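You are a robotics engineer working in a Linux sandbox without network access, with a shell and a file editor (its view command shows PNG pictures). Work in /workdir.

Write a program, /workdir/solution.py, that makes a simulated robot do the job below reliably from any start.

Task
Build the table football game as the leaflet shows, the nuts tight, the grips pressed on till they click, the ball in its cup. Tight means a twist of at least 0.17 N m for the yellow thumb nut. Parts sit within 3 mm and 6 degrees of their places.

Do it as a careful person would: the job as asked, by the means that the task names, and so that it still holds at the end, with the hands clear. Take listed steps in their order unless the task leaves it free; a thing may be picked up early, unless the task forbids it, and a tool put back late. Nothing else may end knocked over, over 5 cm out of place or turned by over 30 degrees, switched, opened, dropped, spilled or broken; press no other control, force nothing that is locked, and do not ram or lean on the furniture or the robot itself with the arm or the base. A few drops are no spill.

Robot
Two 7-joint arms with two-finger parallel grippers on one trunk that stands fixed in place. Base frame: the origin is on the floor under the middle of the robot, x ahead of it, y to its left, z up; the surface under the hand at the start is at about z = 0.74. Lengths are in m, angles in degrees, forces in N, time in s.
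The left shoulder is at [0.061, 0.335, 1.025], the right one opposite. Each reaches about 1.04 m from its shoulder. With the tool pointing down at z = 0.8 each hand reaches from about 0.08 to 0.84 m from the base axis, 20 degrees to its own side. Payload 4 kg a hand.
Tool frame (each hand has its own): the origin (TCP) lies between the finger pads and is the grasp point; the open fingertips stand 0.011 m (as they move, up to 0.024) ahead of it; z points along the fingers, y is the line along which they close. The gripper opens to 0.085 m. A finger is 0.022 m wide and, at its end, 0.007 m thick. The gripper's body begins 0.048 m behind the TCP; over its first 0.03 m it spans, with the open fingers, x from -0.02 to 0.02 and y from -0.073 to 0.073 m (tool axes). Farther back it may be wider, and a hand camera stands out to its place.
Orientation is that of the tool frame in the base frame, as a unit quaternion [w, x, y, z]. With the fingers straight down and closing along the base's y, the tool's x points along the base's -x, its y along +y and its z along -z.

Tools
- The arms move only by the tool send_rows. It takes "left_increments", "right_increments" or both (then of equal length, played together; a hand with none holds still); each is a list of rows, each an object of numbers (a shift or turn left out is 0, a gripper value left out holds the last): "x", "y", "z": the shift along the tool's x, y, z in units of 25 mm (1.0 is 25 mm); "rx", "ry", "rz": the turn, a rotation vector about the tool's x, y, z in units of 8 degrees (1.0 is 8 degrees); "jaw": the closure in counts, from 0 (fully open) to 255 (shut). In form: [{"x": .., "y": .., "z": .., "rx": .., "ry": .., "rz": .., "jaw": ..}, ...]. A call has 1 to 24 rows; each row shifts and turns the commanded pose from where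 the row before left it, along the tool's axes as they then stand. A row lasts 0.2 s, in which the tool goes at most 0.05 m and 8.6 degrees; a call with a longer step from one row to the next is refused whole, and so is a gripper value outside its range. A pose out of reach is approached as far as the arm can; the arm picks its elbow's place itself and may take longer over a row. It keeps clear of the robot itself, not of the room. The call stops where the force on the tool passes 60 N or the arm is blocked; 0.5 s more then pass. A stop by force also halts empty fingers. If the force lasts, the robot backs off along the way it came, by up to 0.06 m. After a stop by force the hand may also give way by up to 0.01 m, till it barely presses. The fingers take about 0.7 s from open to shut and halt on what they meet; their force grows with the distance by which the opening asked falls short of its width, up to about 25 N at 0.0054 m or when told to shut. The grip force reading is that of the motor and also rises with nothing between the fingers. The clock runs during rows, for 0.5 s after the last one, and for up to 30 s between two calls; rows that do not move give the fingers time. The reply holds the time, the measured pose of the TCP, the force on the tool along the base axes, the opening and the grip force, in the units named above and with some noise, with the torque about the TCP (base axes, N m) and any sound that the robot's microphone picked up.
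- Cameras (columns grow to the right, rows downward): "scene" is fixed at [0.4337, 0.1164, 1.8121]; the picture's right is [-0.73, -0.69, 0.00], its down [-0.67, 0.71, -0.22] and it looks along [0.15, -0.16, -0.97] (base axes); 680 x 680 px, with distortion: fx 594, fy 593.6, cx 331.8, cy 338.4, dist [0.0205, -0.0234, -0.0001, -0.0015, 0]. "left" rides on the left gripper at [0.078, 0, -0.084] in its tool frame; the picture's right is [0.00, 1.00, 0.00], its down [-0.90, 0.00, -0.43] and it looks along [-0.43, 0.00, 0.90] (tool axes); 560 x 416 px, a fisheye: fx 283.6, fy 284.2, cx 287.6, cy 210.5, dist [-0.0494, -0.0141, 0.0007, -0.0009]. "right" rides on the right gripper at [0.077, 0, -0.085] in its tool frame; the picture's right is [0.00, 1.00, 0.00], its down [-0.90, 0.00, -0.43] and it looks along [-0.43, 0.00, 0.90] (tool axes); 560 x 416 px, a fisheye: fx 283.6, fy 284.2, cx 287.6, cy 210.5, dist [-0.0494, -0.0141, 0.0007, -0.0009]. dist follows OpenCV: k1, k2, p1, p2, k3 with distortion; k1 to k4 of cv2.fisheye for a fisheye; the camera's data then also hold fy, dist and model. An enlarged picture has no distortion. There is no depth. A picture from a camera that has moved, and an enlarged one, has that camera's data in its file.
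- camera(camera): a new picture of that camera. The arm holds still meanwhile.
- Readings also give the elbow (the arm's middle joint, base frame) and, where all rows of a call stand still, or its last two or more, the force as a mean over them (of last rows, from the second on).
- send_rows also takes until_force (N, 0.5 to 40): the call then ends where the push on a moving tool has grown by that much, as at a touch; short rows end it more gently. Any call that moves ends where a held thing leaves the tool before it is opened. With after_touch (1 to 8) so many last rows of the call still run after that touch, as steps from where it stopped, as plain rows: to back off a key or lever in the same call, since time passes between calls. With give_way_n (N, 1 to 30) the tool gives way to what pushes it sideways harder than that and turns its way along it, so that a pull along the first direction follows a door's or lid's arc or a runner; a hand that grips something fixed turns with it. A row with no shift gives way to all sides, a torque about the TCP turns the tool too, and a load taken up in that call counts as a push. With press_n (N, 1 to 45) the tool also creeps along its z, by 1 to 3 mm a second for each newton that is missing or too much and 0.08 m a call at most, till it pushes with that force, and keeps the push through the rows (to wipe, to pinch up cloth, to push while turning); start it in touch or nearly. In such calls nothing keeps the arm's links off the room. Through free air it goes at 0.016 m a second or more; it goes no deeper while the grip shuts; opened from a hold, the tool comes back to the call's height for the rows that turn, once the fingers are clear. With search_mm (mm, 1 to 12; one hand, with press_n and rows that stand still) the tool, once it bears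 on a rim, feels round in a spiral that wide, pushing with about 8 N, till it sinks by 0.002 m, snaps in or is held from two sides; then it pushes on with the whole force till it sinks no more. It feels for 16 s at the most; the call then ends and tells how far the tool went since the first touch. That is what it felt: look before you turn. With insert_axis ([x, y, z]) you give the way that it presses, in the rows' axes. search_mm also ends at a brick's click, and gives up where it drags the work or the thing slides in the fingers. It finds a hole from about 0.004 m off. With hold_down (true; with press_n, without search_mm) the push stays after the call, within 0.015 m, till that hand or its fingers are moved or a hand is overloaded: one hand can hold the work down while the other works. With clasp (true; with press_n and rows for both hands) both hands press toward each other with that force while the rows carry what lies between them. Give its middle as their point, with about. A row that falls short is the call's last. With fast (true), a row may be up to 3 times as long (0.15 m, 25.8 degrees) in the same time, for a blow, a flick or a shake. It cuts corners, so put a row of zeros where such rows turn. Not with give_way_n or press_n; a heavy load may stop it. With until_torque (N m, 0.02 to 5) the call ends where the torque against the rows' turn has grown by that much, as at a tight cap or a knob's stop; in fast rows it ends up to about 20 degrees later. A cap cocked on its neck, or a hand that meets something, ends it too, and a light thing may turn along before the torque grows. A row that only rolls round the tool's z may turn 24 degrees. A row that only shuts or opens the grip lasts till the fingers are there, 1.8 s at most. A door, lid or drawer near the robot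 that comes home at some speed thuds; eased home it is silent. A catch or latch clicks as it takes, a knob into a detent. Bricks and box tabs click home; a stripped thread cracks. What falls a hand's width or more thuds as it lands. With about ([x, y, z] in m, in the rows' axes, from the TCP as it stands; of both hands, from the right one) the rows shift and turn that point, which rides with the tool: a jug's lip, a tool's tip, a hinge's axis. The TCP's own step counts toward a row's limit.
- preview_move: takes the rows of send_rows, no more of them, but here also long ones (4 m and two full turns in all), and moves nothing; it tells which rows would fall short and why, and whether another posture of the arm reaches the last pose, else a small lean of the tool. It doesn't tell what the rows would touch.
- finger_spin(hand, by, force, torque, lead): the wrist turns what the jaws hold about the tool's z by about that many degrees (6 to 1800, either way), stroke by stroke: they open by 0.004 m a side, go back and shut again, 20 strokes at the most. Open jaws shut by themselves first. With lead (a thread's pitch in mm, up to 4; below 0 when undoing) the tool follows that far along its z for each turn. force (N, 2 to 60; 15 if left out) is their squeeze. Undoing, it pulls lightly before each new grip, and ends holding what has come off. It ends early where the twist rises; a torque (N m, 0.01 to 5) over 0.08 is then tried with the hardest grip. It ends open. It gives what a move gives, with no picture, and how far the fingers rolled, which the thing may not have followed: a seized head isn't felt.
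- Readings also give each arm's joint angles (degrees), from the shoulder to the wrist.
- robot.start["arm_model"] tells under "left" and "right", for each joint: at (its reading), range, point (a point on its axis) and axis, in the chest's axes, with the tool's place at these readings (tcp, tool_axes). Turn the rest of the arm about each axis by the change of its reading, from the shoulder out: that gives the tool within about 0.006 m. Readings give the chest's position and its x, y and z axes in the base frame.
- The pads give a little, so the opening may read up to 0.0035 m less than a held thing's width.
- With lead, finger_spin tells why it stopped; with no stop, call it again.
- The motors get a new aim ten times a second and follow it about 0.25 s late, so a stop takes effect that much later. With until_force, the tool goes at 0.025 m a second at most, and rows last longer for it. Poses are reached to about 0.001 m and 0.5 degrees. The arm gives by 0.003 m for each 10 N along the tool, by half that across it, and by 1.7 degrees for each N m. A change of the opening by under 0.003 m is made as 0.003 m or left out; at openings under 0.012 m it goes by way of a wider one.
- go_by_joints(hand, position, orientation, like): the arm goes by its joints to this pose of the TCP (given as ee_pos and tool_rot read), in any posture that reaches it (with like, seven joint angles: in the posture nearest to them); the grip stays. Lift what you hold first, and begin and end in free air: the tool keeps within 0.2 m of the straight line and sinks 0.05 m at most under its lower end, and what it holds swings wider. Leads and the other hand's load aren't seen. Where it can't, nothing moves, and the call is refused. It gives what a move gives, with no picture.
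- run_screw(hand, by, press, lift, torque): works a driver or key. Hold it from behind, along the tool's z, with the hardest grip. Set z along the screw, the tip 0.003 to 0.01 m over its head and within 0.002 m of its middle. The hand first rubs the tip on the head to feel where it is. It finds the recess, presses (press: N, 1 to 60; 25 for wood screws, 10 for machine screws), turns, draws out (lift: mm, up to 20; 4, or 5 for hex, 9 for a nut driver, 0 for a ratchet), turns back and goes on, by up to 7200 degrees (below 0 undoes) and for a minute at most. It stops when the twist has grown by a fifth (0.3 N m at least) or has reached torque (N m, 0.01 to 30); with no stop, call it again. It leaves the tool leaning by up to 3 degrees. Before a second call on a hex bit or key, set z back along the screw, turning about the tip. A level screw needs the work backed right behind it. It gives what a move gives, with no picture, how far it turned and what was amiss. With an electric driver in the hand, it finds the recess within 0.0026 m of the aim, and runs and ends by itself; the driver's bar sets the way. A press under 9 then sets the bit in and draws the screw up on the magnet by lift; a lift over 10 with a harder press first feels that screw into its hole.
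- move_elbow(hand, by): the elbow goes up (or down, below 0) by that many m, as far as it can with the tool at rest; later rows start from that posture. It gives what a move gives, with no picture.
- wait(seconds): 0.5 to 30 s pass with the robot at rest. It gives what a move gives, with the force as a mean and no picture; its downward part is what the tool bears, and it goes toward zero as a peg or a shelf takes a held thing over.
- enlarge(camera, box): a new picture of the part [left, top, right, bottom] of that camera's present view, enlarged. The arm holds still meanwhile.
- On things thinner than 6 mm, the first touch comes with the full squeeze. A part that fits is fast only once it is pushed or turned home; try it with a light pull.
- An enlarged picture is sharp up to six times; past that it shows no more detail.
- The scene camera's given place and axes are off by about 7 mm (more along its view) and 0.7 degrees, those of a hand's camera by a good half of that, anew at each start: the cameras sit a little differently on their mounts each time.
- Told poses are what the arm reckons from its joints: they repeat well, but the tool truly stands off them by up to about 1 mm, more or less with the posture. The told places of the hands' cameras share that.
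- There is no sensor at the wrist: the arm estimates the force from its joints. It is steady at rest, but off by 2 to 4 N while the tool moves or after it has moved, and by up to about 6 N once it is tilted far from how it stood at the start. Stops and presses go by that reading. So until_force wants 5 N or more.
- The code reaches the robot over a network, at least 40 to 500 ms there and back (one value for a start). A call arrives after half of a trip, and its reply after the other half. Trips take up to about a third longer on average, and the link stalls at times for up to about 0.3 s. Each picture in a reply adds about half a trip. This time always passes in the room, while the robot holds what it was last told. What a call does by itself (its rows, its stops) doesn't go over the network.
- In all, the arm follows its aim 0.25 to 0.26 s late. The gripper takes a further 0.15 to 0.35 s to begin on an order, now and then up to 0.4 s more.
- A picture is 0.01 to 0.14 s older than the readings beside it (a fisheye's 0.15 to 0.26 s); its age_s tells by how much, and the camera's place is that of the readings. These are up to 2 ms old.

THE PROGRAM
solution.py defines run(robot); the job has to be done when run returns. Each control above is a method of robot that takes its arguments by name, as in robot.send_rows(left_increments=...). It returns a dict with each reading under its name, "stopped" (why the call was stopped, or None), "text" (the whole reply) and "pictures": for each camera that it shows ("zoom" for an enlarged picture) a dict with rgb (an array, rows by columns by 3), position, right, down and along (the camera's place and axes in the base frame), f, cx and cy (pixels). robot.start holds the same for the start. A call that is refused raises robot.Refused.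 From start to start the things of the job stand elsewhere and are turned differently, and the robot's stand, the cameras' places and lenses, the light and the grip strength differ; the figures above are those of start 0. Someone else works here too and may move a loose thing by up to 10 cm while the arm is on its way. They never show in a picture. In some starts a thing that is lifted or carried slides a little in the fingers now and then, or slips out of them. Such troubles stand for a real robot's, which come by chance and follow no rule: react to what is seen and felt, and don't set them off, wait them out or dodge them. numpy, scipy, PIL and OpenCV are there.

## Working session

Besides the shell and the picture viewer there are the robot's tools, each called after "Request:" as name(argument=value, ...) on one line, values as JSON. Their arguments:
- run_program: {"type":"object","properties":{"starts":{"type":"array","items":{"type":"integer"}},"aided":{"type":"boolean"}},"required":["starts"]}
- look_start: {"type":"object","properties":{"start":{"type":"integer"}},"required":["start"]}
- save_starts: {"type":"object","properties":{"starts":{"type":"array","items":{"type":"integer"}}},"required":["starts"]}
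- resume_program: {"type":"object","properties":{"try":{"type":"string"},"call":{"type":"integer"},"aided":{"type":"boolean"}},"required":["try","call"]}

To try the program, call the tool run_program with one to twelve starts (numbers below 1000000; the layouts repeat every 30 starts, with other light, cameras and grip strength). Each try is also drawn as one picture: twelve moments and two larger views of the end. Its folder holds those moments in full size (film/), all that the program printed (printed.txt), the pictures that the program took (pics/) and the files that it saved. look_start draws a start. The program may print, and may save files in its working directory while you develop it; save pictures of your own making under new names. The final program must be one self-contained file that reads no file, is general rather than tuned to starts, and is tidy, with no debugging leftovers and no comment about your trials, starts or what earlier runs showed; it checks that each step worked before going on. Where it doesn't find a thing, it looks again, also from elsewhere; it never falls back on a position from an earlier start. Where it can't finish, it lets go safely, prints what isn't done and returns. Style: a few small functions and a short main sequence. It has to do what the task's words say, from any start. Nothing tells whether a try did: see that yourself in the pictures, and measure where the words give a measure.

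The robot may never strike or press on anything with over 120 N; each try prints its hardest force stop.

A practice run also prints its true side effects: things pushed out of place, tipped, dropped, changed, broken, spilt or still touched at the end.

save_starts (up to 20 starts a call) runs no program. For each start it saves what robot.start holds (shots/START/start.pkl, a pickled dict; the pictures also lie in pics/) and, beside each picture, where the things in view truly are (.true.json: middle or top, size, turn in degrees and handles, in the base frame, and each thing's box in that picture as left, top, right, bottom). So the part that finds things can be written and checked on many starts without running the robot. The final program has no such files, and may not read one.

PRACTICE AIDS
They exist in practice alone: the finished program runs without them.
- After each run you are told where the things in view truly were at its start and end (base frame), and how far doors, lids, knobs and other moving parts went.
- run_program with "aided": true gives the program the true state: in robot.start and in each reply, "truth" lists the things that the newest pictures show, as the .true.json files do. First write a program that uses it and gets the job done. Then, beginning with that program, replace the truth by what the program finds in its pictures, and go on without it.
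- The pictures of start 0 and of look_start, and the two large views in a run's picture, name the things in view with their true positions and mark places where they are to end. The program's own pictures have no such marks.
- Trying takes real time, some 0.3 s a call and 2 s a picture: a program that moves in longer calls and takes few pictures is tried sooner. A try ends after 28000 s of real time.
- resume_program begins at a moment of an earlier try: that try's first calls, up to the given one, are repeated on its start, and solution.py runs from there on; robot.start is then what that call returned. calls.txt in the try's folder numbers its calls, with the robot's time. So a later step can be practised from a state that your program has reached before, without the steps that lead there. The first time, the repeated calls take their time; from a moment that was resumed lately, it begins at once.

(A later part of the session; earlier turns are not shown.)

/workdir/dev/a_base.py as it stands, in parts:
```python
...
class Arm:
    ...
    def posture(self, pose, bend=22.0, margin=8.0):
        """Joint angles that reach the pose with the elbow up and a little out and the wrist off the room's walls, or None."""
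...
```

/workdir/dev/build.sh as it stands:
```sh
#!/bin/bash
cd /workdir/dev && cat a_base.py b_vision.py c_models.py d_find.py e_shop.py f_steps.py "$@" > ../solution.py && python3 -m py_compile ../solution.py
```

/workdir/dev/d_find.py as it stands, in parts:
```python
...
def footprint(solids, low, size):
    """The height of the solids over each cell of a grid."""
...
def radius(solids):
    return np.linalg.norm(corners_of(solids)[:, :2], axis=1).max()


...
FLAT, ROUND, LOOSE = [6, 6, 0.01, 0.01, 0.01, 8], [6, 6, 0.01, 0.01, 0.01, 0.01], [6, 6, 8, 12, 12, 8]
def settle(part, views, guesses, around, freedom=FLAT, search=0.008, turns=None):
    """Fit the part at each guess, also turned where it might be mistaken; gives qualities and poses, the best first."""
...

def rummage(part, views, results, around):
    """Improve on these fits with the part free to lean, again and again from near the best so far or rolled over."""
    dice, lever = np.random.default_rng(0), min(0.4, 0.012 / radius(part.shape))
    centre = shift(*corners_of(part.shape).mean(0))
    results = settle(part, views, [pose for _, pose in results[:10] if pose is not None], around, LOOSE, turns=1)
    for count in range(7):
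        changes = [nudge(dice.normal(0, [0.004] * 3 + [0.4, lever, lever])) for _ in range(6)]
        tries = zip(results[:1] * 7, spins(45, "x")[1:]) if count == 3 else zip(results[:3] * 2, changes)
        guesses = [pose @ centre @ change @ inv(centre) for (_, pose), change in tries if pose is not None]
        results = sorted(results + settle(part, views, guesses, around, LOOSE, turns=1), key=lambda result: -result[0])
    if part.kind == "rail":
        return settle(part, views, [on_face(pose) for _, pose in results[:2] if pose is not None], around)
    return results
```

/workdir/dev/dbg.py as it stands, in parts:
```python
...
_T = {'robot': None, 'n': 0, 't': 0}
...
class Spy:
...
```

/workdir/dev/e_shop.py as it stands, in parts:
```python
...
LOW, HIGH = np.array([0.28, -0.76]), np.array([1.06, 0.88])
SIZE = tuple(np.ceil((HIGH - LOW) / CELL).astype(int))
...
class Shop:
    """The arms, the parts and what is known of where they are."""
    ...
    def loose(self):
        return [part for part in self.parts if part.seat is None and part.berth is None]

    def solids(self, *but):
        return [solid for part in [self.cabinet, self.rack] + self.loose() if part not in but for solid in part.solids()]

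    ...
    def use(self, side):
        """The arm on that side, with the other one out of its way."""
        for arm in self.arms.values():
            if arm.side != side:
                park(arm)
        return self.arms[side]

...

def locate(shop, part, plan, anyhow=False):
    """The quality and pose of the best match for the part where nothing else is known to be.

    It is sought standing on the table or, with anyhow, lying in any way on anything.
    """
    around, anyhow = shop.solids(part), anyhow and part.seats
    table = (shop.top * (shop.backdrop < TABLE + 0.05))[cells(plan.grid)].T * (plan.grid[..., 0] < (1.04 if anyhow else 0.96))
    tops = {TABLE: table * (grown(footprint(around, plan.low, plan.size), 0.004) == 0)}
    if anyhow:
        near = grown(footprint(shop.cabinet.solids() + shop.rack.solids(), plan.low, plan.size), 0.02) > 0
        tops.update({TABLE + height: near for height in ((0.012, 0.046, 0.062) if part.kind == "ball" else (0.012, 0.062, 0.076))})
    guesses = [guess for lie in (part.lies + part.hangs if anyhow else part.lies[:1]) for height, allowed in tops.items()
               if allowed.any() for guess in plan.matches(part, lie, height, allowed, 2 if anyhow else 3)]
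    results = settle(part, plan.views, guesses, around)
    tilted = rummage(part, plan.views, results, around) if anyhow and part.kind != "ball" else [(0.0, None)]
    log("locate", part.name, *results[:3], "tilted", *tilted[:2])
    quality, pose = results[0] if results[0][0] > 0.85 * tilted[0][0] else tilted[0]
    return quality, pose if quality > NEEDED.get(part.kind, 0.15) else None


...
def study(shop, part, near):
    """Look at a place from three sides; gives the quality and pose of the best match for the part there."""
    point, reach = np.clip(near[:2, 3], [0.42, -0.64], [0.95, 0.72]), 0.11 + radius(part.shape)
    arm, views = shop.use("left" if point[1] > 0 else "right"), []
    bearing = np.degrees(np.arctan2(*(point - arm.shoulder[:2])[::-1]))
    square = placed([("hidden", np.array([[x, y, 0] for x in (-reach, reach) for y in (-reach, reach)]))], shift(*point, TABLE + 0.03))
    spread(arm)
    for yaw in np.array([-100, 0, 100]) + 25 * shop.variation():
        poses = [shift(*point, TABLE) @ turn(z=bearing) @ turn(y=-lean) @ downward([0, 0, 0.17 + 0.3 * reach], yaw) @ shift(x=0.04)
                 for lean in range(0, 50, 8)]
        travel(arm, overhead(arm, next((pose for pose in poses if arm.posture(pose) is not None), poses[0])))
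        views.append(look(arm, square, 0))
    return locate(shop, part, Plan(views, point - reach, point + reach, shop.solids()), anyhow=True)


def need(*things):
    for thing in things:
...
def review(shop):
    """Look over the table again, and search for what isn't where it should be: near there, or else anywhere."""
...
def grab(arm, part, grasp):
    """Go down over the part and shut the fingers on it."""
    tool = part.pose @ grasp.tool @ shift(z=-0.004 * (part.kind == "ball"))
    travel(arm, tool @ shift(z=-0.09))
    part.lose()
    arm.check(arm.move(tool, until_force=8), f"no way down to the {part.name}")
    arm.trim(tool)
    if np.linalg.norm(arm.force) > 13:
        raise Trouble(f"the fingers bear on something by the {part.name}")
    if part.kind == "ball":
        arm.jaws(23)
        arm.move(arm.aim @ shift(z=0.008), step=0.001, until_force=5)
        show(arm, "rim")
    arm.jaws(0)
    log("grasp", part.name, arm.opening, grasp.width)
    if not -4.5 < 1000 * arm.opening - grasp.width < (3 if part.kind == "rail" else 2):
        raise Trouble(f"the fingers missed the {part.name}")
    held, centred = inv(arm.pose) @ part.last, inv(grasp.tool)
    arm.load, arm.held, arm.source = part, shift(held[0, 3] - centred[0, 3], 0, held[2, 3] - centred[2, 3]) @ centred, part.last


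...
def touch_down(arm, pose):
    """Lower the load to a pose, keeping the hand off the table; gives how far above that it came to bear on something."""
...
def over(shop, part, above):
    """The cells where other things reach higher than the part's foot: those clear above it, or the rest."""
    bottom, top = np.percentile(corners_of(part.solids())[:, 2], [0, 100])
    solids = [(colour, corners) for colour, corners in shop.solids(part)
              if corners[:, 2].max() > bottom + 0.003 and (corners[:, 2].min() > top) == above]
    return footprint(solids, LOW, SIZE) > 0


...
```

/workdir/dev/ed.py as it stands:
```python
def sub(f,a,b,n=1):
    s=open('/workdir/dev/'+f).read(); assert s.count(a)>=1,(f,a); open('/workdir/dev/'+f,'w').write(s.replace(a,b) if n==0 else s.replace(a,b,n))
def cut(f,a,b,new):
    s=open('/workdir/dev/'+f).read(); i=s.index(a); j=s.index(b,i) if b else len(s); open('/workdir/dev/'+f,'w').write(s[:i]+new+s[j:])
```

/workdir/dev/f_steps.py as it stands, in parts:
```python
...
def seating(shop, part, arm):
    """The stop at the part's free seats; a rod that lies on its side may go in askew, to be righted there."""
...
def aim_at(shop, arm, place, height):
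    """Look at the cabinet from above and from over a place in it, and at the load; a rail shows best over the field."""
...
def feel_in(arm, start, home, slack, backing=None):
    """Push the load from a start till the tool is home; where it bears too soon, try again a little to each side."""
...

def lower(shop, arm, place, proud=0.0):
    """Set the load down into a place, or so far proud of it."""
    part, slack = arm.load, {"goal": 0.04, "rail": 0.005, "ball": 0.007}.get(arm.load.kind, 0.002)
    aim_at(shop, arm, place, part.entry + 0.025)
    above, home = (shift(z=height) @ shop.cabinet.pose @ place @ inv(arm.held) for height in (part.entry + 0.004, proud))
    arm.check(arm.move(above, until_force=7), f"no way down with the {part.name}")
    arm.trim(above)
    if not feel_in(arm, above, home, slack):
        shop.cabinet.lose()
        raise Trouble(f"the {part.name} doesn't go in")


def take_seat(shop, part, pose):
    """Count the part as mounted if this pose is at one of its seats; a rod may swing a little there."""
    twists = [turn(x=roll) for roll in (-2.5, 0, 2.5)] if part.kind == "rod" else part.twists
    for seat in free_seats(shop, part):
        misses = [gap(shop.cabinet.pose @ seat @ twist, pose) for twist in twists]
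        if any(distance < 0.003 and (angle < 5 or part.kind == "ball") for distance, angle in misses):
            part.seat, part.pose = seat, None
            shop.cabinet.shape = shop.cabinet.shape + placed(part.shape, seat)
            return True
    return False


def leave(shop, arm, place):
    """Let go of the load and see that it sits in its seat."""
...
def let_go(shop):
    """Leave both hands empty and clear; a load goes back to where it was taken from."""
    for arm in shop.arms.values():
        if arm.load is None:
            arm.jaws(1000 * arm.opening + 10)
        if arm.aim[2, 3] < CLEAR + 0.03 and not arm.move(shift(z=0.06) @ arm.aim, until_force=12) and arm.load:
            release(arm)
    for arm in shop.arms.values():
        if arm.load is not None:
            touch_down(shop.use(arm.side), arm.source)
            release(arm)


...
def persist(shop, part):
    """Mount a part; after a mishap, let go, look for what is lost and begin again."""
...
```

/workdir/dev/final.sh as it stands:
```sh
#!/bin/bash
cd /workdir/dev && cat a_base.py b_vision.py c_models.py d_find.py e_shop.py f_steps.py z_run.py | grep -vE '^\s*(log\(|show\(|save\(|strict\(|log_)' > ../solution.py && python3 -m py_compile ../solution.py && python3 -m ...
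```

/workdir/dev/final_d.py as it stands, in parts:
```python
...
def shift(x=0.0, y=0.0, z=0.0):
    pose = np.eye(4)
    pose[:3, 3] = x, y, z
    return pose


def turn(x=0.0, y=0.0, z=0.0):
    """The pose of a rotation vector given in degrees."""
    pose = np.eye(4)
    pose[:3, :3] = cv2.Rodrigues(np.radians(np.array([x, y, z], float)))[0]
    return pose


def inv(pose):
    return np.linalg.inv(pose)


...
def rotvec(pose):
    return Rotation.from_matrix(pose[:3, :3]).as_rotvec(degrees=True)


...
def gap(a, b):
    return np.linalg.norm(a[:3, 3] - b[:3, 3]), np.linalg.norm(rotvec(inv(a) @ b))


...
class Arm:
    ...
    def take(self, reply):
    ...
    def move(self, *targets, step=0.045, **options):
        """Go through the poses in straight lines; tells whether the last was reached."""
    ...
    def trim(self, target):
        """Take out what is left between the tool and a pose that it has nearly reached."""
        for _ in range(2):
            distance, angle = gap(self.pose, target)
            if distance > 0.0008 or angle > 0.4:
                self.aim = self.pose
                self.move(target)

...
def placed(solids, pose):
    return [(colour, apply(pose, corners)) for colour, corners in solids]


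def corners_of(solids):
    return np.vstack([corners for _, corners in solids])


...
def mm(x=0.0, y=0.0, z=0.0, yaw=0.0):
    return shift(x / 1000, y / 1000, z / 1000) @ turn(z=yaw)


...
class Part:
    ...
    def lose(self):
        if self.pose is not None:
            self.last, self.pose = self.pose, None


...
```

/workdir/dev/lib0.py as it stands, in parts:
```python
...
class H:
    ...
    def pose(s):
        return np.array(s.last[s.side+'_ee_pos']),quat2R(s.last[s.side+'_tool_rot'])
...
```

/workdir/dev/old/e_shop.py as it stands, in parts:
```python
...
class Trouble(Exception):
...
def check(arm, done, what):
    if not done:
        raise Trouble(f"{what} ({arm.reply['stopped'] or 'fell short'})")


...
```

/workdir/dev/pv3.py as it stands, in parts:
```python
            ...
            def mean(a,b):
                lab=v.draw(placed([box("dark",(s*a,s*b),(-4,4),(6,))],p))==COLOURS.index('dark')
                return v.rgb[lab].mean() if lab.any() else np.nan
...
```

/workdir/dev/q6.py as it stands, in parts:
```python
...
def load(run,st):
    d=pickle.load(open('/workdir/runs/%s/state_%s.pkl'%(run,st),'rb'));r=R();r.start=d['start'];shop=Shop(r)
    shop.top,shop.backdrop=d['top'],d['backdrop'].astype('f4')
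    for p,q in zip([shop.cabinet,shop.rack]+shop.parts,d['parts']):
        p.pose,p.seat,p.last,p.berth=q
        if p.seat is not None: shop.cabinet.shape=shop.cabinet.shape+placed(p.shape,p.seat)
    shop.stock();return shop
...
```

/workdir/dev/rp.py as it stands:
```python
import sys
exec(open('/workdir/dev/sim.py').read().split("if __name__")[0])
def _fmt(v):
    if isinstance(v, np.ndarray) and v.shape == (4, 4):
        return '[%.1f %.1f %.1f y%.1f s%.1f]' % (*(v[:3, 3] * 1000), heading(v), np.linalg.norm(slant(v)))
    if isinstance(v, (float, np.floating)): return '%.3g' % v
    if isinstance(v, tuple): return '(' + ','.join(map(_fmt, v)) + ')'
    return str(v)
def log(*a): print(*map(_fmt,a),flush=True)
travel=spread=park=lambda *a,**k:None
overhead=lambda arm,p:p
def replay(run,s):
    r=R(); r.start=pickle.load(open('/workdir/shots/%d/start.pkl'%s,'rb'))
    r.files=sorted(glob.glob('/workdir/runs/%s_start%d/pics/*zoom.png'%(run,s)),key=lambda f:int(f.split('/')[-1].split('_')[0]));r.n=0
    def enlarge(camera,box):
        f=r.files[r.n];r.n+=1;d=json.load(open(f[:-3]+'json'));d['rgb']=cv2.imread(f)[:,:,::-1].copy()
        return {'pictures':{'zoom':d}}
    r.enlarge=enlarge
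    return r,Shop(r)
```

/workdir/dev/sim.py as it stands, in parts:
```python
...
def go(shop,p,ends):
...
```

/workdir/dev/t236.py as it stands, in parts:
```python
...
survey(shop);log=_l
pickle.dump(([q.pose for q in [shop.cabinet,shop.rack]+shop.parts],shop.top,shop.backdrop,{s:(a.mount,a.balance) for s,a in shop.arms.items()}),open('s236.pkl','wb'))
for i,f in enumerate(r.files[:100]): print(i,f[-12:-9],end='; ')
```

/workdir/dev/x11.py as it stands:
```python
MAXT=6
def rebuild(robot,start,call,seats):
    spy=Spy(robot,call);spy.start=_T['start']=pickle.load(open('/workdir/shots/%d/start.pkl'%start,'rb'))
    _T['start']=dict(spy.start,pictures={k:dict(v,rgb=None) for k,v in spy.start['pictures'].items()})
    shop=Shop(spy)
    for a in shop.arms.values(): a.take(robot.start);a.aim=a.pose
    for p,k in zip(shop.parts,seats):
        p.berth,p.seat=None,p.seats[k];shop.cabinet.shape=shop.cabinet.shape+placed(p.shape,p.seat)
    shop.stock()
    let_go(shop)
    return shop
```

```bash
cd /workdir/dev && python3 - <<'E'
from ed import *
cut('f_steps.py','def lower(','def take_seat','''def lower(shop, arm, place, proud=0.0):
    """Set the load down into a place, or so far proud of it; if it stops well short, it may have tipped, so begin anew once."""
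    part, slack = arm.load, {"goal": 0.04, "rail": 0.005, "ball": 0.007}.get(arm.load.kind, 0.002)
    for _ in range(2):
        aim_at(shop, arm, place, part.entry + 0.025)
        above, home = (shift(z=height) @ shop.cabinet.pose @ place @ inv(arm.held) for height in (part.entry + 0.004, proud))
        arm.check(arm.move(above, until_force=7), f"no way down with the {part.name}")
        arm.trim(above)
        if not feel_in(arm, above, home, slack):
            shop.cabinet.lose()
            raise Trouble(f"the {part.name} doesn't go in")
        if (arm.pose - home)[2, 3] < 0.008:
            break


''')
sub('d_find.py','''def rummage(part, views, results, around):
    """Improve on these fits with the part free to lean, again and again from near the best so far or rolled over."""
    dice, lever = np.random.default_rng(0), min(0.4, 0.012 / radius(part.shape))
    centre = shift(*corners_of(part.shape).mean(0))
    results = settle(part, views, [pose for _, pose in results[:10] if pose is not None], around, LOOSE, turns=1)
''','''def wedged(part, pose):
    """Poses in which a goal may have got stuck, leaning, over the place that it was let go in."""
    centre, leans = shift(*corners_of(part.shape).mean(0)), [(35, 0), (-35, 0), (0, 25), (0, -25)] * (part.kind == "goal")
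    return [shift(z=lift) @ pose @ centre @ turn(*lean) @ inv(centre) for lean in leans for lift in (0, 0.015, 0.03)]


def rummage(part, views, guesses, around):
    """Improve on these guesses with the part free to lean, again and again from near the best so far or rolled over."""
    dice, lever = np.random.default_rng(0), min(0.4, 0.012 / radius(part.shape))
    centre = shift(*corners_of(part.shape).mean(0))
    results = settle(part, views, guesses, around, LOOSE, turns=1)
''')
sub('e_shop.py','def locate(shop, part, plan, anyhow=False):','def locate(shop, part, plan, anyhow=False, hints=()):')
sub('e_shop.py','lying in any way on anything.','lying in any way on anything, or about as hinted.')
sub('e_shop.py','''    tilted = rummage(part, plan.views, results, around) if''','''    guesses = [pose for _, pose in results[:10] if pose is not None] + list(hints)
    tilted = rummage(part, plan.views, guesses, around) if''')
sub('e_shop.py','shop.solids()), anyhow=True)\n\n\ndef need','shop.solids()), True, wedged(part, near))\n\n\ndef need')
E
grep -n "rummage(" *_*.py; cat > t236b.py <<'E'
exec(open('rp.py').read())
r,shop=replay('052',236)
poses,shop.top,shop.backdrop,cal=pickle.load(open('s236.pkl','rb'))
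for q,P in zip([shop.cabinet,shop.rack]+shop.parts,poses): q.pose=P
for s,a in shop.arms.items(): a.mount,a.balance=cal[s]
for q in shop.loose(): q.pose=None
shop.cabinet.pose=mm(515.1,-58.1,740,-90.8);arm=shop.arms['right']
g=shop.parts[1];seat=shop.cabinet.pose@g.seats[0]
red=shop.parts[0];red.seat=red.seats[0];shop.cabinet.shape=shop.cabinet.shape+placed(red.shape,red.seat)
r.n=72;t=time.time()
q,P=study(shop,g,shift(z=float(sys.argv[1]))@seat);log(q,P,'rel',inv(seat)@P,rotvec(inv(seat)@P),time.time()-t)
g.pose=P
log('covered',(over(shop, g, True) * footprint(g.solids(), LOW, SIZE)).any())
print(go(shop,g,lambda arm: seating(shop,g,arm)))
E
cat > x14.py <<'E'
def run(robot):
    spy=Spy(robot,255);spy.start=_T['start']=pickle.load(open('/workdir/shots/236/start.pkl','rb'))
    _T['start']=dict(spy.start,pictures={k:dict(v,rgb=None) for k,v in spy.start['pictures'].items()})
    shop=Shop(spy)
    for a in shop.arms.values(): a.take(robot.start);a.aim=a.pose
    poses,shop.top,shop.backdrop,cal=pickle.load(open('/workdir/dev/s236.pkl','rb'))
    for q,P in zip([shop.cabinet,shop.rack]+shop.parts,poses): q.pose=P
    for s,a in shop.arms.items(): a.mount,a.balance=cal[s]
    shop.parts=[p for p in shop.parts if p.kind in('goal','rod','ball')]
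    shop.cabinet.pose=mm(515.1,-58.1,740,-90.8);arm=shop.arms['right']
    red,g=shop.parts[:2];red.pose=None;red.seat=red.seats[0];shop.cabinet.shape=shop.cabinet.shape+placed(red.shape,red.seat)
    seat=shop.cabinet.pose@g.seats[0]
    gr=min(g.grasps,key=lambda k:np.linalg.norm((seat@k.tool-arm.pose)[:2,3])+gap(seat@k.tool,arm.pose)[1]/1000)
    arm.load,arm.held,arm.source=g,inv(gr.tool),g.pose;g.lose()
    log('grasp',gr.width,arm.opening,(arm.pose-seat@gr.tool)[:3,3]*1000,arm.source)
    try:
        if MODE: lower(shop,arm,g.seats[0])
        leave(shop,arm,g.seats[0])
    except Trouble as t:
        log('TROUBLE',t);let_go(shop);review(shop)
    log('DONE',persist(shop,g))
E
time (python3 t236b.py 0.0 > t236.out 2>&1 & python3 t236b.py 0.018; wait); cat t236.out; echo 'MODE=1' > mode.py; ./build.sh dbg.py x11.py mode.py x14.py; sed -n '/^def strict/,+8p' dbg.py
```

```text
d_find.py:128:def rummage(part, views, guesses, around):
e_shop.py:136:    tilted = rummage(part, plan.views, guesses, around) if anyhow and part.kind != "ball" else [(0.0, None)]
final_a.py:775:def rummage(part, views, results, around):
final_a.py:921:    tilted = rummage(part, plan.views, results, around) if anyhow and part.kind != "ball" else [(0.0, None)]
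final_b.py:775:def rummage(part, views, results, around):
final_b.py:921:    tilted = rummage(part, plan.views, results, around) if anyhow and part.kind != "ball" else [(0.0, None)]
final_c.py:772:def rummage(part, views, results, around):
final_c.py:918:    tilted = rummage(part, plan.views, results, around) if anyhow and part.kind != "ball" else [(0.0, None)]
final_d.py:772:def rummage(part, views, results, around):
final_d.py:918:    tilted = rummage(part, plan.views, results, around) if anyhow and part.kind != "ball" else [(0.0, None)]
locate blue goal (0.161,[519.0 -185.5 823.0 y-84.1 s90.0]) (0.138,[535.1 -201.7 789.0 y102.4 s90.0]) (0.106,[511.2 -238.7 789.0 y-168.6 s90.0]) tilted (0.87,[536.1 -208.7 788.8 y-94.8 s36.2]) (0.867,[536.3 -208.7 789.0 y-94.9 s36.3])
0.87 [536.1 -208.7 788.8 y-94.8 s36.2] rel [-7.2 23.1 36.8 y-4.0 s36.2] [33.67490994 13.42928365 -3.90281637] 22
covered False
route blue goal right 2.89 42 [489.4 -215.6 819.0 y-2.9 s23.2] [491.5 -215.3 803.8 y-0.8 s15.0] True
23/15w42
locate blue goal (0.161,[519.0 -185.5 823.0 y-84.1 s90.0]) (0.138,[535.1 -201.7 789.0 y102.4 s90.0]) (0.106,[511.2 -238.7 789.0 y-168.6 s90.0]) tilted (0.872,[535.9 -208.6 789.4 y-94.7 s36.2]) (0.868,[536.1 -208.7 788.8 y-94.8 s36.3])
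0.872 [535.9 -208.6 789.4 y-94.7 s36.2] rel [-7.3 22.9 37.4 y-3.9 s36.2] [33.57025956 13.46003251 -3.80721178] 22.2
covered False
route blue goal right 2.89 42 [489.2 -215.6 819.7 y-2.8 s23.1] [491.5 -215.3 803.8 y-0.8 s15.0] True
23/15w42
def strict(t):
    _T['troubles'] = _T.get('troubles', 0) + 1
    if _T['troubles'] > MAXT: raise SystemExit(0)
MAXT = 6
def true_hold(arm):
    tr = _T.get('truth')
    if not tr: return ''
    tr = tr['things'] if isinstance(tr, dict) else tr
    p = arm.pose @ arm.held
real	0m23.311s
user	0m45.944s
sys	0m0.128s
```

Request:
resume_program(try="052_start236", call=255)

```text
start 236: the program crashed; ended at 622 s after 9 calls; force stops 0; side effects: tf goal1 is still touched; picture: runs/054_start236/film.png
truly, at the start (base frame, m): football cabinet middle [0.734, 0.005, 0.784], turned -97.0 degrees; red defence rod middle [0.663, 0.284, 0.783], turned -90.0 degrees; blue attack rod middle [0.686, 0.244, 0.783], turned 90.0 degrees; red attack rod middle [0.663, 0.376, 0.783], turned -90.0 degrees; blue defence rod middle [0.686, 0.336, 0.783], turned 90.0 degrees; red goal middle [0.531, -0.542, 0.766], turned 146.0 degrees; red score bar middle [0.428, -0.314, 0.757], turned -177.0 degrees; top rail middle [0.565, 0.059, 0.746], turned -89.0 degrees; blue goal middle [0.779, -0.281, 0.766], turned -83.0 degrees; blue score bar middle [0.652, -0.264, 0.757], turned -47.0 degrees; top rail middle [0.521, -0.057, 0.746], turned 91.0 degrees; small ball middle [0.573, 0.31, 0.795], turned -90.0 degrees; red rod grip middle [0.779, -0.348, 0.749], turned -118.0 degrees; blue rod grip middle [0.636, -0.381, 0.749], turned 91.0 degrees; red rod grip middle [0.537, -0.288, 0.749], turned -66.0 degrees; blue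 rod grip middle [0.511, -0.352, 0.749], turned 88.0 degrees
truly, at the end (base frame, m): football cabinet middle [0.5, -0.058, 0.784], turned -91.0 degrees; red defence rod middle [0.663, 0.284, 0.783], turned -90.0 degrees; blue attack rod middle [0.686, 0.244, 0.783], turned 90.0 degrees; red attack rod middle [0.663, 0.376, 0.783], turned -90.0 degrees; blue defence rod middle [0.686, 0.336, 0.783], turned 90.0 degrees; red goal middle [0.518, 0.098, 0.778], turned 89.0 degrees; red score bar middle [0.649, -0.509, 0.757], turned 138.0 degrees; top rail middle [0.474, 0.338, 0.746], turned -90.0 degrees; blue goal middle [0.696, -0.287, 0.884], turned -82.0 degrees; blue score bar middle [0.654, -0.316, 0.757], turned -92.0 degrees; top rail middle [0.672, 0.471, 0.746], turned 165.0 degrees; small ball middle [0.573, 0.31, 0.795], turned -90.0 degrees; red rod grip middle [0.779, -0.348, 0.749], turned -118.0 degrees; blue rod grip middle [0.636, -0.381, 0.749], turned 91.0 degrees; red rod grip middle [0.537, -0.288, 0.749], turned -66.0 degrees; blue rod grip middle [0.511, -0.352, 0.749], turned 88.0 degrees
Traceback (most recent call last):
  File "solution.py", line 1904, in run
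    if MODE: lower(shop,arm,g.seats[0])
             ~~~~~^^^^^^^^^^^^^^^^^^^^^
  File "solution.py", line 1562, in lower
    aim_at(shop, arm, place, part.entry + 0.025)
    ~~~~~~^^^^^^^^^^^^^^^^^^^^^^^^^^^^^^^^^^^^^^
  File "solution.py", line 1536, in aim_at
    inspect_hold(arm)
    ~~~~~~~~~~~~^^^^^
  File "solution.py", line 1209, in inspect_hold
    raise Trouble(f"the {arm.load.name} has slid in the fingers")
<run_path>.Trouble: the blue goal has slid in the fingers

During handling of the above exception, another exception occurred:

Traceback (most recent call last):
  File "solution.py", line 1907, in run
    log('TROUBLE',t);let_go(shop);review(shop)
                     ~~~~~~^^^^^^
  File "solution.py", line 1746, in let_go
    touch_down(shop.use(arm.side), arm.source)
    ~~~~~~~~~~^^^^^^^^^^^^^^^^^^^^^^^^^^^^^^^^
  File "solution.py", line 1262, in touch_down
    travel(arm, shift(z=0.06) @ tool)
    ~~~~~~^^^^^^^^^^^^^^^^^^^^^^^^^^^
  File "solution.py", line 864, in travel
    raise Trouble(f"the {arm.side} hand doesn't get there")
<run_path>.Trouble: the right hand doesn't get there
```

```bash
cd /workdir; d=$(ls -d runs/053*); cut -c1-220 $d/log.txt | head -80
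```

```text
ls: cannot access 'runs/053*': No such file or directory
cut: /log.txt: No such file or directory
```

```bash
cd /workdir && d=runs/054_start236; cut -c1-260 $d/log.txt | head -80; ls $d $d/pics | head -40; cat $d/calls.txt | tail -10; sed -n '/^class Arm/,$p' dev/a_base.py
```

```text
#255 t0 grasp 42 0.0416 [ 2.5   2.65 23.22] [778.9 -280.3 740.0 y-82.4]
#259 t612 cabinet 0.8765 [515.0 -57.8 740.0 y-90.8] [-0.27 -0.12  0.  ] 0.01606
#260 t612 hold blue goal 0.06443 0.2763 0.4971 [-4.32  0.57 -0.  ] [-4.79 -0.62 -1.69] 17.74  [0. 0. 0.]
#260 t612 TROUBLE the blue goal has slid in the fingers
#264 t622 SHORT r [675.2 -289.5 903.4 y7.6 s18.3] off [0. 0. 0.] F [-2.5  2.5  0.7] T [-0.67, -0.46, 0.0] o 0.0416 21.3 J [  4  74  -3   6   4 118   4] None
runs/054_start236:
calls.txt
drift.txt
f
film
film.png
log.txt
pics
printed.txt
solution.py
v

runs/054_start236/pics:
297_zoom.json
297_zoom.png
300_zoom.json
300_zoom.png
301_zoom.json
301_zoom.png
255 604.5 s send_rows
256 608.6 s send_rows
257 608.7 s enlarge
258 612.1 s send_rows
259 612.3 s enlarge
260 612.7 s enlarge
261 613.7 s send_rows
262 616.8 s send_rows
263 620.0 s send_rows
264 622.3 s send_rows
class Arm:
    def __init__(self, robot, side):
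        self.robot, self.side = robot, side
        self.sign = 1 if side == "left" else -1
        model, start = robot.start["arm_model"][side], robot.start
        chest = shift(*start["chest position"])
        chest[:3, :3] = np.transpose(start["chest axes"])
        self.points = apply(chest, model["point"])
        self.axes = np.array(model["axis"]) @ chest[:3, :3].T
        self.zero, self.limits = np.array(model["at"]), np.array(model["range"])
        self.shoulder = self.points[1]
        self.load, self.held, self.source, self.sounds = None, None, None, ""
        self.take(start)
        self.home = self.aim = self.pose
        self.lens = start["pictures"][side]
        self.camera = inv(self.pose) @ camera_pose(self.lens)
        self.balance, self.mount, self.fitness = np.ones(3), np.eye(4), 0.5
        self.skews, self.barred = [np.zeros(3)], []

    def take(self, reply):
        self.reply = reply
        self.sounds += "".join(line for line in reply.get("text", "").splitlines() if line.startswith("heard"))
        w, x, y, z = reply[self.side + "_tool_rot"]
        self.pose = shift(*reply[self.side + "_ee_pos"])
        self.pose[:3, :3] = Rotation.from_quat([x, y, z, w]).as_matrix()
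        self.joints = np.array(reply[self.side + "_joint angles"])
        self.force = np.array(reply[self.side + "_force"])
        self.opening = reply[self.side + "_opening"]
        return reply

    def forward(self, joints):
        """The tool's pose at these joint angles, and its Jacobian."""
        chain, points, axes = np.eye(4), [], []
        for point, axis, angle in zip(self.points, self.axes, joints - self.zero):
            points.append(apply(chain, point))
            axes.append(chain[:3, :3] @ axis)
            link = turn(*axis * angle)
            link[:3, 3] = point - link[:3, :3] @ point
            chain = chain @ link
        pose = chain @ self.home
        return pose, np.vstack([np.cross(axes, pose[:3, 3] - points).T, np.transpose(axes)])

    def posture(self, pose, bend=22.0, margin=8.0):
        """Joint angles that reach the pose with the elbow up and a little out and the wrist off the room's walls, or None."""
        wrist = apply(pose, [0, 0, -0.31]) - self.shoulder
        if not 0.3 < np.linalg.norm(wrist) < 0.735 or abs(wrist[1] + self.shoulder[1]) > SIDEWAYS:
            return None
        bearing = np.degrees(np.arctan2(wrist[1], wrist[0]))
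        roll = self.sign * wrap(bearing - heading(pose))
        joints = np.array([-self.sign * bearing - 10, 45, -20, 65, 15, 75, roll])
        free = [0, 1, 3, 4, 5, 6]
        for _ in range(30):
            now, jacobian = self.forward(joints)
            error = np.r_[pose[:3, 3] - now[:3, 3], np.radians(rotvec(pose @ inv(now)))]
            if np.abs(error).max() < 2e-4:
                joints = wrap(joints)
                inside = (joints > self.limits[:, 0] + margin) & (joints < self.limits[:, 1] - margin)
                return joints if inside.all() and joints[3] > bend else None
            step = np.degrees(np.linalg.lstsq(jacobian[:, free], error, rcond=1e-3)[0])
            joints[free] += step * min(1, 20 / np.abs(step).max())
        return None

    def rows(self, target, step, swing=8.0):
        """Rows along a straight line, turning the way round that the wrist allows; a long load is kept level."""
        start = self.aim
        spin = wrap(heading(target) - heading(start))
        if abs(spin) > 45 and (joints := self.posture(target, 0, 0)) is not None:
            wanted = -self.sign * (joints - self.joints)[[0, 6]].sum()
            spin = wanted + wrap(spin - wanted)
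        level = bool(self.load and radius(self.load.shape) > 0.1)
        first, final = (slant(turn(z=-level * heading(pose)) @ pose) for pose in (start, target))
        way, lean = target[:3, 3] - start[:3, 3], final - first
        count = int(max(1, np.ceil(np.linalg.norm(way) / step), np.ceil((abs(spin) + np.linalg.norm(lean)) / swing)))
        rows, last = [], start
        for part in np.arange(1, count + 1) / count:
            yaw, tilt = turn(z=heading(start) + spin * part), turn(*first + lean * part)
            pose = (yaw @ tilt if level else tilt @ yaw) @ turn(x=180)
            pose[:3, 3] = start[:3, 3] + way * part
            change, last = inv(last) @ pose, pose
            values = np.r_[change[:3, 3] / 0.025, rotvec(change) / 8]
            rows.append(dict(zip(("x", "y", "z", "rx", "ry", "rz"), values.tolist())))
        return rows

    def send(self, rows, **options):
        reply = self.take(self.robot.send_rows(**{self.side + "_increments": rows}, **options))
        if self.load and (self.opening < 0.002 or "left the tool" in (reply["stopped"] or "")):
            part, self.load, self.aim = self.load, None, self.pose
            part.last = self.pose @ self.held
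            raise Trouble(f"the {part.name} slipped out of the fingers")
        return reply

    def move(self, *targets, step=0.045, **options):
        """Go through the poses in straight lines; tells whether the last was reached."""
        rows = []
        for target in targets:
            rows += self.rows(target, min(step, 0.025) if self.load else step)
            self.aim = target
        rows += [] if options else [{}] * 3
        for first in range(0, len(rows), 24):
            if self.send(rows[first:first + 24], **options)["stopped"]:
                break
        if not self.reply["stopped"] and not self.arrived():
            self.send([{}] * 8)
        arrived = self.arrived() and not self.reply["stopped"]
        self.aim = shift(*0.5 * (self.pose - self.aim)[:3, 3]) @ self.aim if arrived else self.pose
        return arrived

    def arrived(self):
        distance, angle = gap(self.pose, self.aim)
        return distance < 0.005 and angle < 2.5

    def swing(self, target):
        """Go by the joints, into the usual posture; tells whether the robot did."""
        x, y, z, w = Rotation.from_matrix(target[:3, :3]).as_quat()
        try:
            self.take(self.robot.go_by_joints(hand=self.side, position=target[:3, 3].tolist(),
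                                              orientation=[w, x, y, z], like=self.posture(target, 0, 0).tolist()))
        except self.robot.Refused:
            return False
        self.aim = self.pose if self.reply["stopped"] else target
        return not self.reply["stopped"]

    def trim(self, target):
        """Take out what is left between the tool and a pose that it has nearly reached."""
        for _ in range(2):
            distance, angle = gap(self.pose, target)
            if distance > 0.0008 or angle > 0.4:
                self.aim = self.pose
                self.move(target)

    def regain(self, reply):
        """Go back to the aim after giving way to the other hand, whose reply tells how far."""
        target = self.aim
        self.take(reply)
        self.aim = self.pose
        self.move(target)

    def push(self, way):
        """Shift the aim, however far the tool follows it."""
        target = shift(*way) @ self.aim
        self.send(self.rows(target, 0.002) + [{}])
        self.aim = self.pose if self.reply["stopped"] else target

    def jaws(self, opening):
        """Open or shut to so many mm."""
        self.send([{"jaw": int(np.clip(round((85.3 - opening) / 0.334), 0, 255))}])

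    def check(self, done, what):
        if not done:
            raise Trouble(f"{what} ({(self.reply['stopped'] or 'the hand fell short').split(';')[0]})")
```

```bash
cd /workdir/dev && python3 - <<'E'
from ed import *
sub('a_base.py','self.load, self.held, self.source, self.sounds = None, None, None, ""','self.load, self.held, self.source, self.taken, self.sounds = None, None, None, None, ""')
sub('e_shop.py','''    arm.load, arm.held, arm.source = part, shift(held[0, 3] - centred[0, 3], 0, held[2, 3] - centred[2, 3]) @ centred, part.last
''','''    arm.load, arm.source, arm.taken = part, part.last, arm.pose
    arm.held = shift(held[0, 3] - centred[0, 3], 0, held[2, 3] - centred[2, 3]) @ centred
''')
sub('f_steps.py','''    """Leave both hands empty and clear; a load goes back to where it was taken from."""''','''    """Leave both hands empty and clear; a load goes back to where it was taken from, as it lay if the arm can do that."""''')
sub('f_steps.py','''            touch_down(shop.use(arm.side), arm.source)
''','''            able = all(arm.posture(shift(z=height) @ arm.source @ inv(arm.held), 12, 4) is not None for height in (0, 0.06))
            touch_down(shop.use(arm.side), arm.source if able else arm.taken @ arm.held)
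''')
sub('x14.py','g.pose;g.lose()','g.pose;arm.taken=g.pose@gr.tool;g.lose()')
E
./build.sh dbg.py x11.py mode.py x14.py
```

```text
(no output)
```

Request:
resume_program(try="052_start236", call=255)

```text
start 236: the program ran to its end; ended at 730 s after 61 calls; force stops 0; side effects: none; picture: runs/055_start236/film.png
truly, at the start (base frame, m): football cabinet middle [0.734, 0.005, 0.784], turned -97.0 degrees; red defence rod middle [0.663, 0.284, 0.783], turned -90.0 degrees; blue attack rod middle [0.686, 0.244, 0.783], turned 90.0 degrees; red attack rod middle [0.663, 0.376, 0.783], turned -90.0 degrees; blue defence rod middle [0.686, 0.336, 0.783], turned 90.0 degrees; red goal middle [0.531, -0.542, 0.766], turned 146.0 degrees; red score bar middle [0.428, -0.314, 0.757], turned -177.0 degrees; top rail middle [0.565, 0.059, 0.746], turned -89.0 degrees; blue goal middle [0.779, -0.281, 0.766], turned -83.0 degrees; blue score bar middle [0.652, -0.264, 0.757], turned -47.0 degrees; top rail middle [0.521, -0.057, 0.746], turned 91.0 degrees; small ball middle [0.573, 0.31, 0.795], turned -90.0 degrees; red rod grip middle [0.779, -0.348, 0.749], turned -118.0 degrees; blue rod grip middle [0.636, -0.381, 0.749], turned 91.0 degrees; red rod grip middle [0.537, -0.288, 0.749], turned -66.0 degrees; blue rod grip middle [0.511, -0.352, 0.749], turned 88.0 degrees
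truly, at the end (base frame, m): football cabinet middle [0.5, -0.058, 0.784], turned -91.0 degrees; red defence rod middle [0.663, 0.284, 0.783], turned -90.0 degrees; blue attack rod middle [0.686, 0.244, 0.783], turned 90.0 degrees; red attack rod middle [0.663, 0.376, 0.783], turned -90.0 degrees; blue defence rod middle [0.686, 0.336, 0.783], turned 90.0 degrees; red goal middle [0.518, 0.098, 0.778], turned 89.0 degrees; red score bar middle [0.649, -0.509, 0.757], turned 138.0 degrees; top rail middle [0.474, 0.338, 0.746], turned -90.0 degrees; blue goal middle [0.513, -0.216, 0.778], turned -91.0 degrees; blue score bar middle [0.654, -0.316, 0.757], turned -92.0 degrees; top rail middle [0.672, 0.471, 0.746], turned 165.0 degrees; small ball middle [0.573, 0.31, 0.795], turned -90.0 degrees; red rod grip middle [0.779, -0.348, 0.749], turned -118.0 degrees; blue rod grip middle [0.636, -0.381, 0.749], turned 91.0 degrees; red rod grip middle [0.537, -0.288, 0.749], turned -66.0 degrees; blue rod grip middle [0.511, -0.352, 0.749], turned 88.0 degrees
```

```bash
cd /workdir; d=$(ls -d runs/05[5-9]*|tail -1); cut -c1-200 $d/log.txt | head -80
```

```text
#255 t0 grasp 42 0.0416 [ 2.5   2.65 23.22] [778.9 -280.3 740.0 y-82.4]
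#259 t612 cabinet 0.8884 [515.0 -57.9 740.0 y-90.8] [-0.23 -0.1   0.  ] -0.002467
#260 t612 hold blue goal 0.06432 0.2759 0.4974 [-4.32  0.57 -0.  ] [-4.79 -0.64 -1.69] 17.77  [0. 0. 0.]
#260 t612 TROUBLE the blue goal has slid in the fingers
#264 t625 set down r [754.2 -283.5 792.3 y7.5 s0.6] off [0. 0. 0.] F [-1.1  2.4  0.9] T [-0.39, -0.12, 0.12] o 0.0416 21.5 J [ -1  70 -19  34  18  78  -2] stopped in row 3 (right hand): the force on t
#286 t662 review cabinet 0.4766
#286 t662 review rack 0.4865
#286 t662 review blue goal False
#292 t676 locate blue goal (0.8196,[788.7 -275.7 740.0 y-69.6]) (0.4642,[788.6 -275.6 792.0 y-69.6]) (0.4075,[788.5 -275.8 740.0 y110.7]) tilted (0.8226,[788.8 -275.6 739.9 y-69.6 s0.2]) (0.8219,[788.
#292 t676 route blue goal right 2.175 42 [766.2 -284.1 792.2 y20.4] [488.8 -215.0 804.2 y-0.8] True
#295 t692 inspect blue goal 0.5727 0.3651 [788.6 -276.0 740.0 y-69.6] (0.0003067,0.04168)
#295 t692 end 0
#299 t701 grasp blue goal 0.0416 42
#301 t704 hold blue goal 0.7818 0.7907 0.7902 [-0.6   0.38 -0.  ] [ 0.14  0.21 -0.55] -1.722  [0. 0. 0.]
#305 t713 cabinet 0.9078 [514.9 -57.9 740.0 y-90.8] [ 0.02 -0.14  0.  ] 0.0372
#306 t713 hold blue goal 0.7381 0.8124 0.8205 [ 0.31 -0.24  0.  ] [ 0.69 -0.27 -0.37] -1.017  [-0.3   0.19 -0.  ]
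#310 t724 feel 0 0.03269 [ 0.4  -0.2   0.03] [-1.2  0.1  2.4] 
#316 t730 cabinet 0.8808 [514.8 -57.8 740.0 y-90.8] [-0.1  -0.11  0.  ] -0.02879
#316 t730 seated blue goal 0.8442 [ 0.06  0.38 -0.36] [ 0.97 -0.33  0.31]
#316 t730 DONE True
```

```bash
cd /workdir/dev && ./final.sh && python3 lint.py; cp ../solution.py final_e.py; echo 'MODE=0' > mode.py; ./build.sh dbg.py x11.py mode.py x14.py
```

```text
1774 ../solution.py
unused globals {'run'}
unused attrs set()
unused methods {'__init__'}
long fit 36
long slide_out 29
long drag 31
unused local matches {'score'}
long lines []
comments []
```

Request:
resume_program(try="052_start236", call=255)

```text
start 236: the program ran to its end; ended at 881 s after 131 calls; force stops 0; side effects: none; picture: runs/056_start236/film.png
truly, at the start (base frame, m): football cabinet middle [0.734, 0.005, 0.784], turned -97.0 degrees; red defence rod middle [0.663, 0.284, 0.783], turned -90.0 degrees; blue attack rod middle [0.686, 0.244, 0.783], turned 90.0 degrees; red attack rod middle [0.663, 0.376, 0.783], turned -90.0 degrees; blue defence rod middle [0.686, 0.336, 0.783], turned 90.0 degrees; red goal middle [0.531, -0.542, 0.766], turned 146.0 degrees; red score bar middle [0.428, -0.314, 0.757], turned -177.0 degrees; top rail middle [0.565, 0.059, 0.746], turned -89.0 degrees; blue goal middle [0.779, -0.281, 0.766], turned -83.0 degrees; blue score bar middle [0.652, -0.264, 0.757], turned -47.0 degrees; top rail middle [0.521, -0.057, 0.746], turned 91.0 degrees; small ball middle [0.573, 0.31, 0.795], turned -90.0 degrees; red rod grip middle [0.779, -0.348, 0.749], turned -118.0 degrees; blue rod grip middle [0.636, -0.381, 0.749], turned 91.0 degrees; red rod grip middle [0.537, -0.288, 0.749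], turned -66.0 degrees; blue rod grip middle [0.511, -0.352, 0.749], turned 88.0 degrees
truly, at the end (base frame, m): football cabinet middle [0.5, -0.058, 0.784], turned -91.0 degrees; red defence rod middle [0.663, 0.284, 0.783], turned -90.0 degrees; blue attack rod middle [0.686, 0.244, 0.783], turned 90.0 degrees; red attack rod middle [0.663, 0.376, 0.783], turned -90.0 degrees; blue defence rod middle [0.686, 0.336, 0.783], turned 90.0 degrees; red goal middle [0.518, 0.098, 0.778], turned 89.0 degrees; red score bar middle [0.649, -0.509, 0.757], turned 138.0 degrees; top rail middle [0.474, 0.338, 0.746], turned -90.0 degrees; blue goal middle [0.513, -0.216, 0.778], turned -90.0 degrees; blue score bar middle [0.654, -0.316, 0.757], turned -92.0 degrees; top rail middle [0.672, 0.471, 0.746], turned 165.0 degrees; small ball middle [0.573, 0.31, 0.795], turned -90.0 degrees; red rod grip middle [0.779, -0.348, 0.749], turned -118.0 degrees; blue rod grip middle [0.636, -0.381, 0.749], turned 91.0 degrees; red rod grip middle [0.537, -0.288, 0.749], turned -66.0 degrees; blue rod grip middle [0.511, -0.352, 0.749], turned 88.0 degrees
blue goal: the blue goal isn't seen to sit right
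```

```bash
cd /workdir && cp dev/final_e.py solution.py; d=$(ls -d runs/05[5-9]*|tail -1); cut -c1-200 $d/log.txt | head -80; diff dev/final_d.py dev/final_e.py
```

```text
#255 t0 grasp 42 0.0416 [ 2.5   2.65 23.22] [778.9 -280.3 740.0 y-82.4]
#261 t611 cabinet 0.8888 [514.8 -57.6 740.0 y-90.8] [-0.54 -0.3   0.  ] 0.02592
#261 t611 seated blue goal 0.3329 [-5.16 -6.82  0.07] [0.04 0.27 7.  ]
#261 t611 TROUBLE the blue goal isn't seen to sit right
#283 t647 review cabinet 0.4088
#283 t647 review rack 0.4873
#283 t647 review blue goal False
#291 t664 locate blue goal (0.1141,[532.5 -204.9 789.0 y100.0 s90.0]) (0.1044,[507.3 -240.8 789.0 y10.1 s90.0]) (0.09759,[506.4 -240.8 789.0 y-173.7 s90.0]) tilted (0.8673,[535.9 -209.2 788.6 y-94.0 s
#291 t664 route blue goal right 2.853 42 [489.4 -215.5 819.3 y-2.3 s22.0] [491.3 -214.7 803.8 y-0.8 s15.0] True
#296 t696 inspect blue goal 0.7131 0.06269 [535.9 -209.0 788.6 y-93.9 s35.4] (0.0001945,0.1034)
#296 t696 end 0
#301 t707 grasp blue goal 0.0416 42
#303 t710 hold blue goal 0.8197 0.9092 0.9023 [ 0.16  0.2  -0.  ] [ 0.24  0.29 -0.03] -0.6871  [0. 0. 0.]
#307 t717 cabinet 0.8752 [515.0 -57.9 740.0 y-90.7] [0.31 0.23 0.  ] 0.06197
#308 t717 hold blue goal 0.8626 0.8604 0.8497 [-0.26  0.04 -0.  ] [-0.08  0.06 -0.2 ] -0.5739  [ 0.08  0.1  -0.  ]
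#311 t723 feel 0 45.96 [-0.15 -0.17 45.96] [-0.7  0.   0.4] 
#313 t730 feel 1 21.76 [ 2.75  0.63 21.76] [1.4 2.2 1.9] 
#317 t737 cabinet 0.859 [514.9 -57.9 740.0 y-90.8] [-0.01 -0.09  0.  ] -0.08533
#318 t737 hold blue goal 0.08384 0.3138 0.313 [-4.92  0.72 -0.  ] [-0.54 -0.87 -5.02] 7.22  [ 0.08  0.1  -0.  ]
#320 t740 hold blue goal 0.08398 0.3406 0.2967 [-4.49  0.7  -0.  ] [-0.95 -0.7  -4.43] 5.378  [ 0.08  0.1  -0.  ]
#325 t752 feel 0 21.72 [-0.57  0.25 21.72] [0.  2.5 1.3] 
#331 t758 cabinet 0.8593 [515.0 -57.6 740.0 y-90.8] [-0.29  0.02  0.  ] -0.04305
#331 t758 seated blue goal 0.159 [1.33 1.63 0.12] [ 0.03 -0.54 -5.84]
#331 t758 TROUBLE the blue goal isn't seen to sit right
#355 t797 review cabinet 0.4048
#355 t797 review rack 0.4792
#355 t797 review blue goal False
#361 t810 locate blue goal (0.122,[526.9 -190.2 823.0 y87.1 s90.0]) (0.09402,[528.4 -186.5 823.0 y-86.3 s90.0]) (0.09273,[508.1 -244.0 789.0 y-179.6 s90.0]) tilted (0.8771,[538.3 -212.0 786.1 y-92.3 s
#361 t810 route blue goal right 3.124 42 [525.4 -219.5 842.4 y-1.2 s26.1] [539.3 -215.4 803.9 y-0.8 s15.0] True
#366 t845 inspect blue goal 0.7917 0.1536 [538.2 -212.0 786.1 y-91.9 s40.7] (0.0001366,0.331)
#366 t845 end 0
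#369 t852 grasp blue goal 0.0416 42
#371 t856 hold blue goal 0.8215 0.8171 0.8418 [ 0.02 -0.26 -0.  ] [ 0.94 -0.02  0.78] -1.298  [ 0.08  0.1  -0.  ]
#375 t863 cabinet 0.8551 [514.9 -57.8 740.0 y-90.8] [ 0.24 -0.1   0.  ] 0.05231
#376 t863 hold blue goal 0.7639 0.7665 0.7676 [ 0.1  0.5 -0. ] [0.71 0.49 0.21] -0.648  [ 0.1  0.  -0. ]
#380 t874 feel 0 0.3521 [-0.25 -0.19  0.35] [-0.1  0.4  2.2] 
#386 t881 cabinet 0.8188 [514.8 -57.7 740.0 y-90.8] [-0.07 -0.11  0.  ] -0.0137
#386 t881 seated blue goal 0.8892 [-0.05 -1.47 -0.44] [-0.26 -0.05  0.53]
#386 t881 DONE True
95c95
<         self.load, self.held, self.source, self.sounds = None, None, None, ""
---
>         self.load, self.held, self.source, self.taken, self.sounds = None, None, None, None, ""
772,773c772,779
< def rummage(part, views, results, around):
<     """Improve on these fits with the part free to lean, again and again from near the best so far or rolled over."""
---
> def wedged(part, pose):
>     """Poses in which a goal may have got stuck, leaning, over the place that it was let go in."""
>     centre, leans = shift(*corners_of(part.shape).mean(0)), [(35, 0), (-35, 0), (0, 25), (0, -25)] * (part.kind == "goal")
>     return [shift(z=lift) @ pose @ centre @ turn(*lean) @ inv(centre) for lean in leans for lift in (0, 0.015, 0.03)]
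> 
> 
> def rummage(part, views, guesses, around):
>     """Improve on these guesses with the part free to lean, again and again from near the best so far or rolled over."""
776c782
<     results = settle(part, views, [pose for _, pose in results[:10] if pose is not None], around, LOOSE, turns=1)
---
>     results = settle(part, views, guesses, around, LOOSE, turns=1)
904c910
< def locate(shop, part, plan, anyhow=False):
---
> def locate(shop, part, plan, anyhow=False, hints=()):
907c913
<     It is sought standing on the table or, with anyhow, lying in any way on anything.
---
>     It is sought standing on the table or, with anyhow, lying in any way on anything, or about as hinted.
918c924,925
<     tilted = rummage(part, plan.views, results, around) if anyhow and part.kind != "ball" else [(0.0, None)]
---
>     guesses = [pose for _, pose in results[:10] if pose is not None] + list(hints)
>     tilted = rummage(part, plan.views, guesses, around) if anyhow and part.kind != "ball" else [(0.0, None)]
990c997
<     return locate(shop, part, Plan(views, point - reach, point + reach, shop.solids()), anyhow=True)
---
>     return locate(shop, part, Plan(views, point - reach, point + reach, shop.solids()), True, wedged(part, near))
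1213c1220,1221
<     arm.load, arm.held, arm.source = part, shift(held[0, 3] - centred[0, 3], 0, held[2, 3] - centred[2, 3]) @ centred, part.last
---
>     arm.load, arm.source, arm.taken = part, part.last, arm.pose
>     arm.held = shift(held[0, 3] - centred[0, 3], 0, held[2, 3] - centred[2, 3]) @ centred
1278c1286,1288
<     return lambda arm: table_stops(shop, part, arm, part.lies if part.kind == "rail" else part.lies[:1])
---
>     """Rests for a part that is in the way; one that has fallen over needn't be righted for that."""
>     lies = part.lies if part.kind == "rail" or part.pose[2, 2] < 0.9 else part.lies[:1]
>     return lambda arm: table_stops(shop, part, arm, lies)
1530c1540
<     """Set the load down into a place, or so far proud of it."""
---
>     """Set the load down into a place, or so far proud of it; if it stops well short, it may have tipped, so begin anew once."""
1532,1538c1542,1551
<     aim_at(shop, arm, place, part.entry + 0.025)
<     above, home = (shift(z=height) @ shop.cabinet.pose @ place @ inv(arm.held) for height in (part.entry + 0.004, proud))
<     arm.check(arm.move(above, until_force=7), f"no way down with the {part.name}")
<     arm.trim(above)
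<     if not feel_in(arm, above, home, slack):
<         shop.cabinet.lose()
<         raise Trouble(f"the {part.name} doesn't go in")
---
>     for _ in range(2):
>         aim_at(shop, arm, place, part.entry + 0.025)
>         above, home = (shift(z=height) @ shop.cabinet.pose @ place @ inv(arm.held) for height in (part.entry + 0.004, proud))
>         arm.check(arm.move(above, until_force=7), f"no way down with the {part.name}")
>         arm.trim(above)
>         if not feel_in(arm, above, home, slack):
>             shop.cabinet.lose()
>             raise Trouble(f"the {part.name} doesn't go in")
>         if (arm.pose - home)[2, 3] < 0.008:
>             break
1699c1712
<     """Leave both hands empty and clear; a load goes back to where it was taken from."""
---
>     """Leave both hands empty and clear; a load goes back to where it was taken from, as it lay if the arm can do that."""
1707c1720,1721
<             touch_down(shop.use(arm.side), arm.source)
---
>             able = all(arm.posture(shift(z=height) @ arm.source @ inv(arm.held), 12, 4) is not None for height in (0, 0.06))
>             touch_down(shop.use(arm.side), arm.source if able else arm.taken @ arm.held)
```

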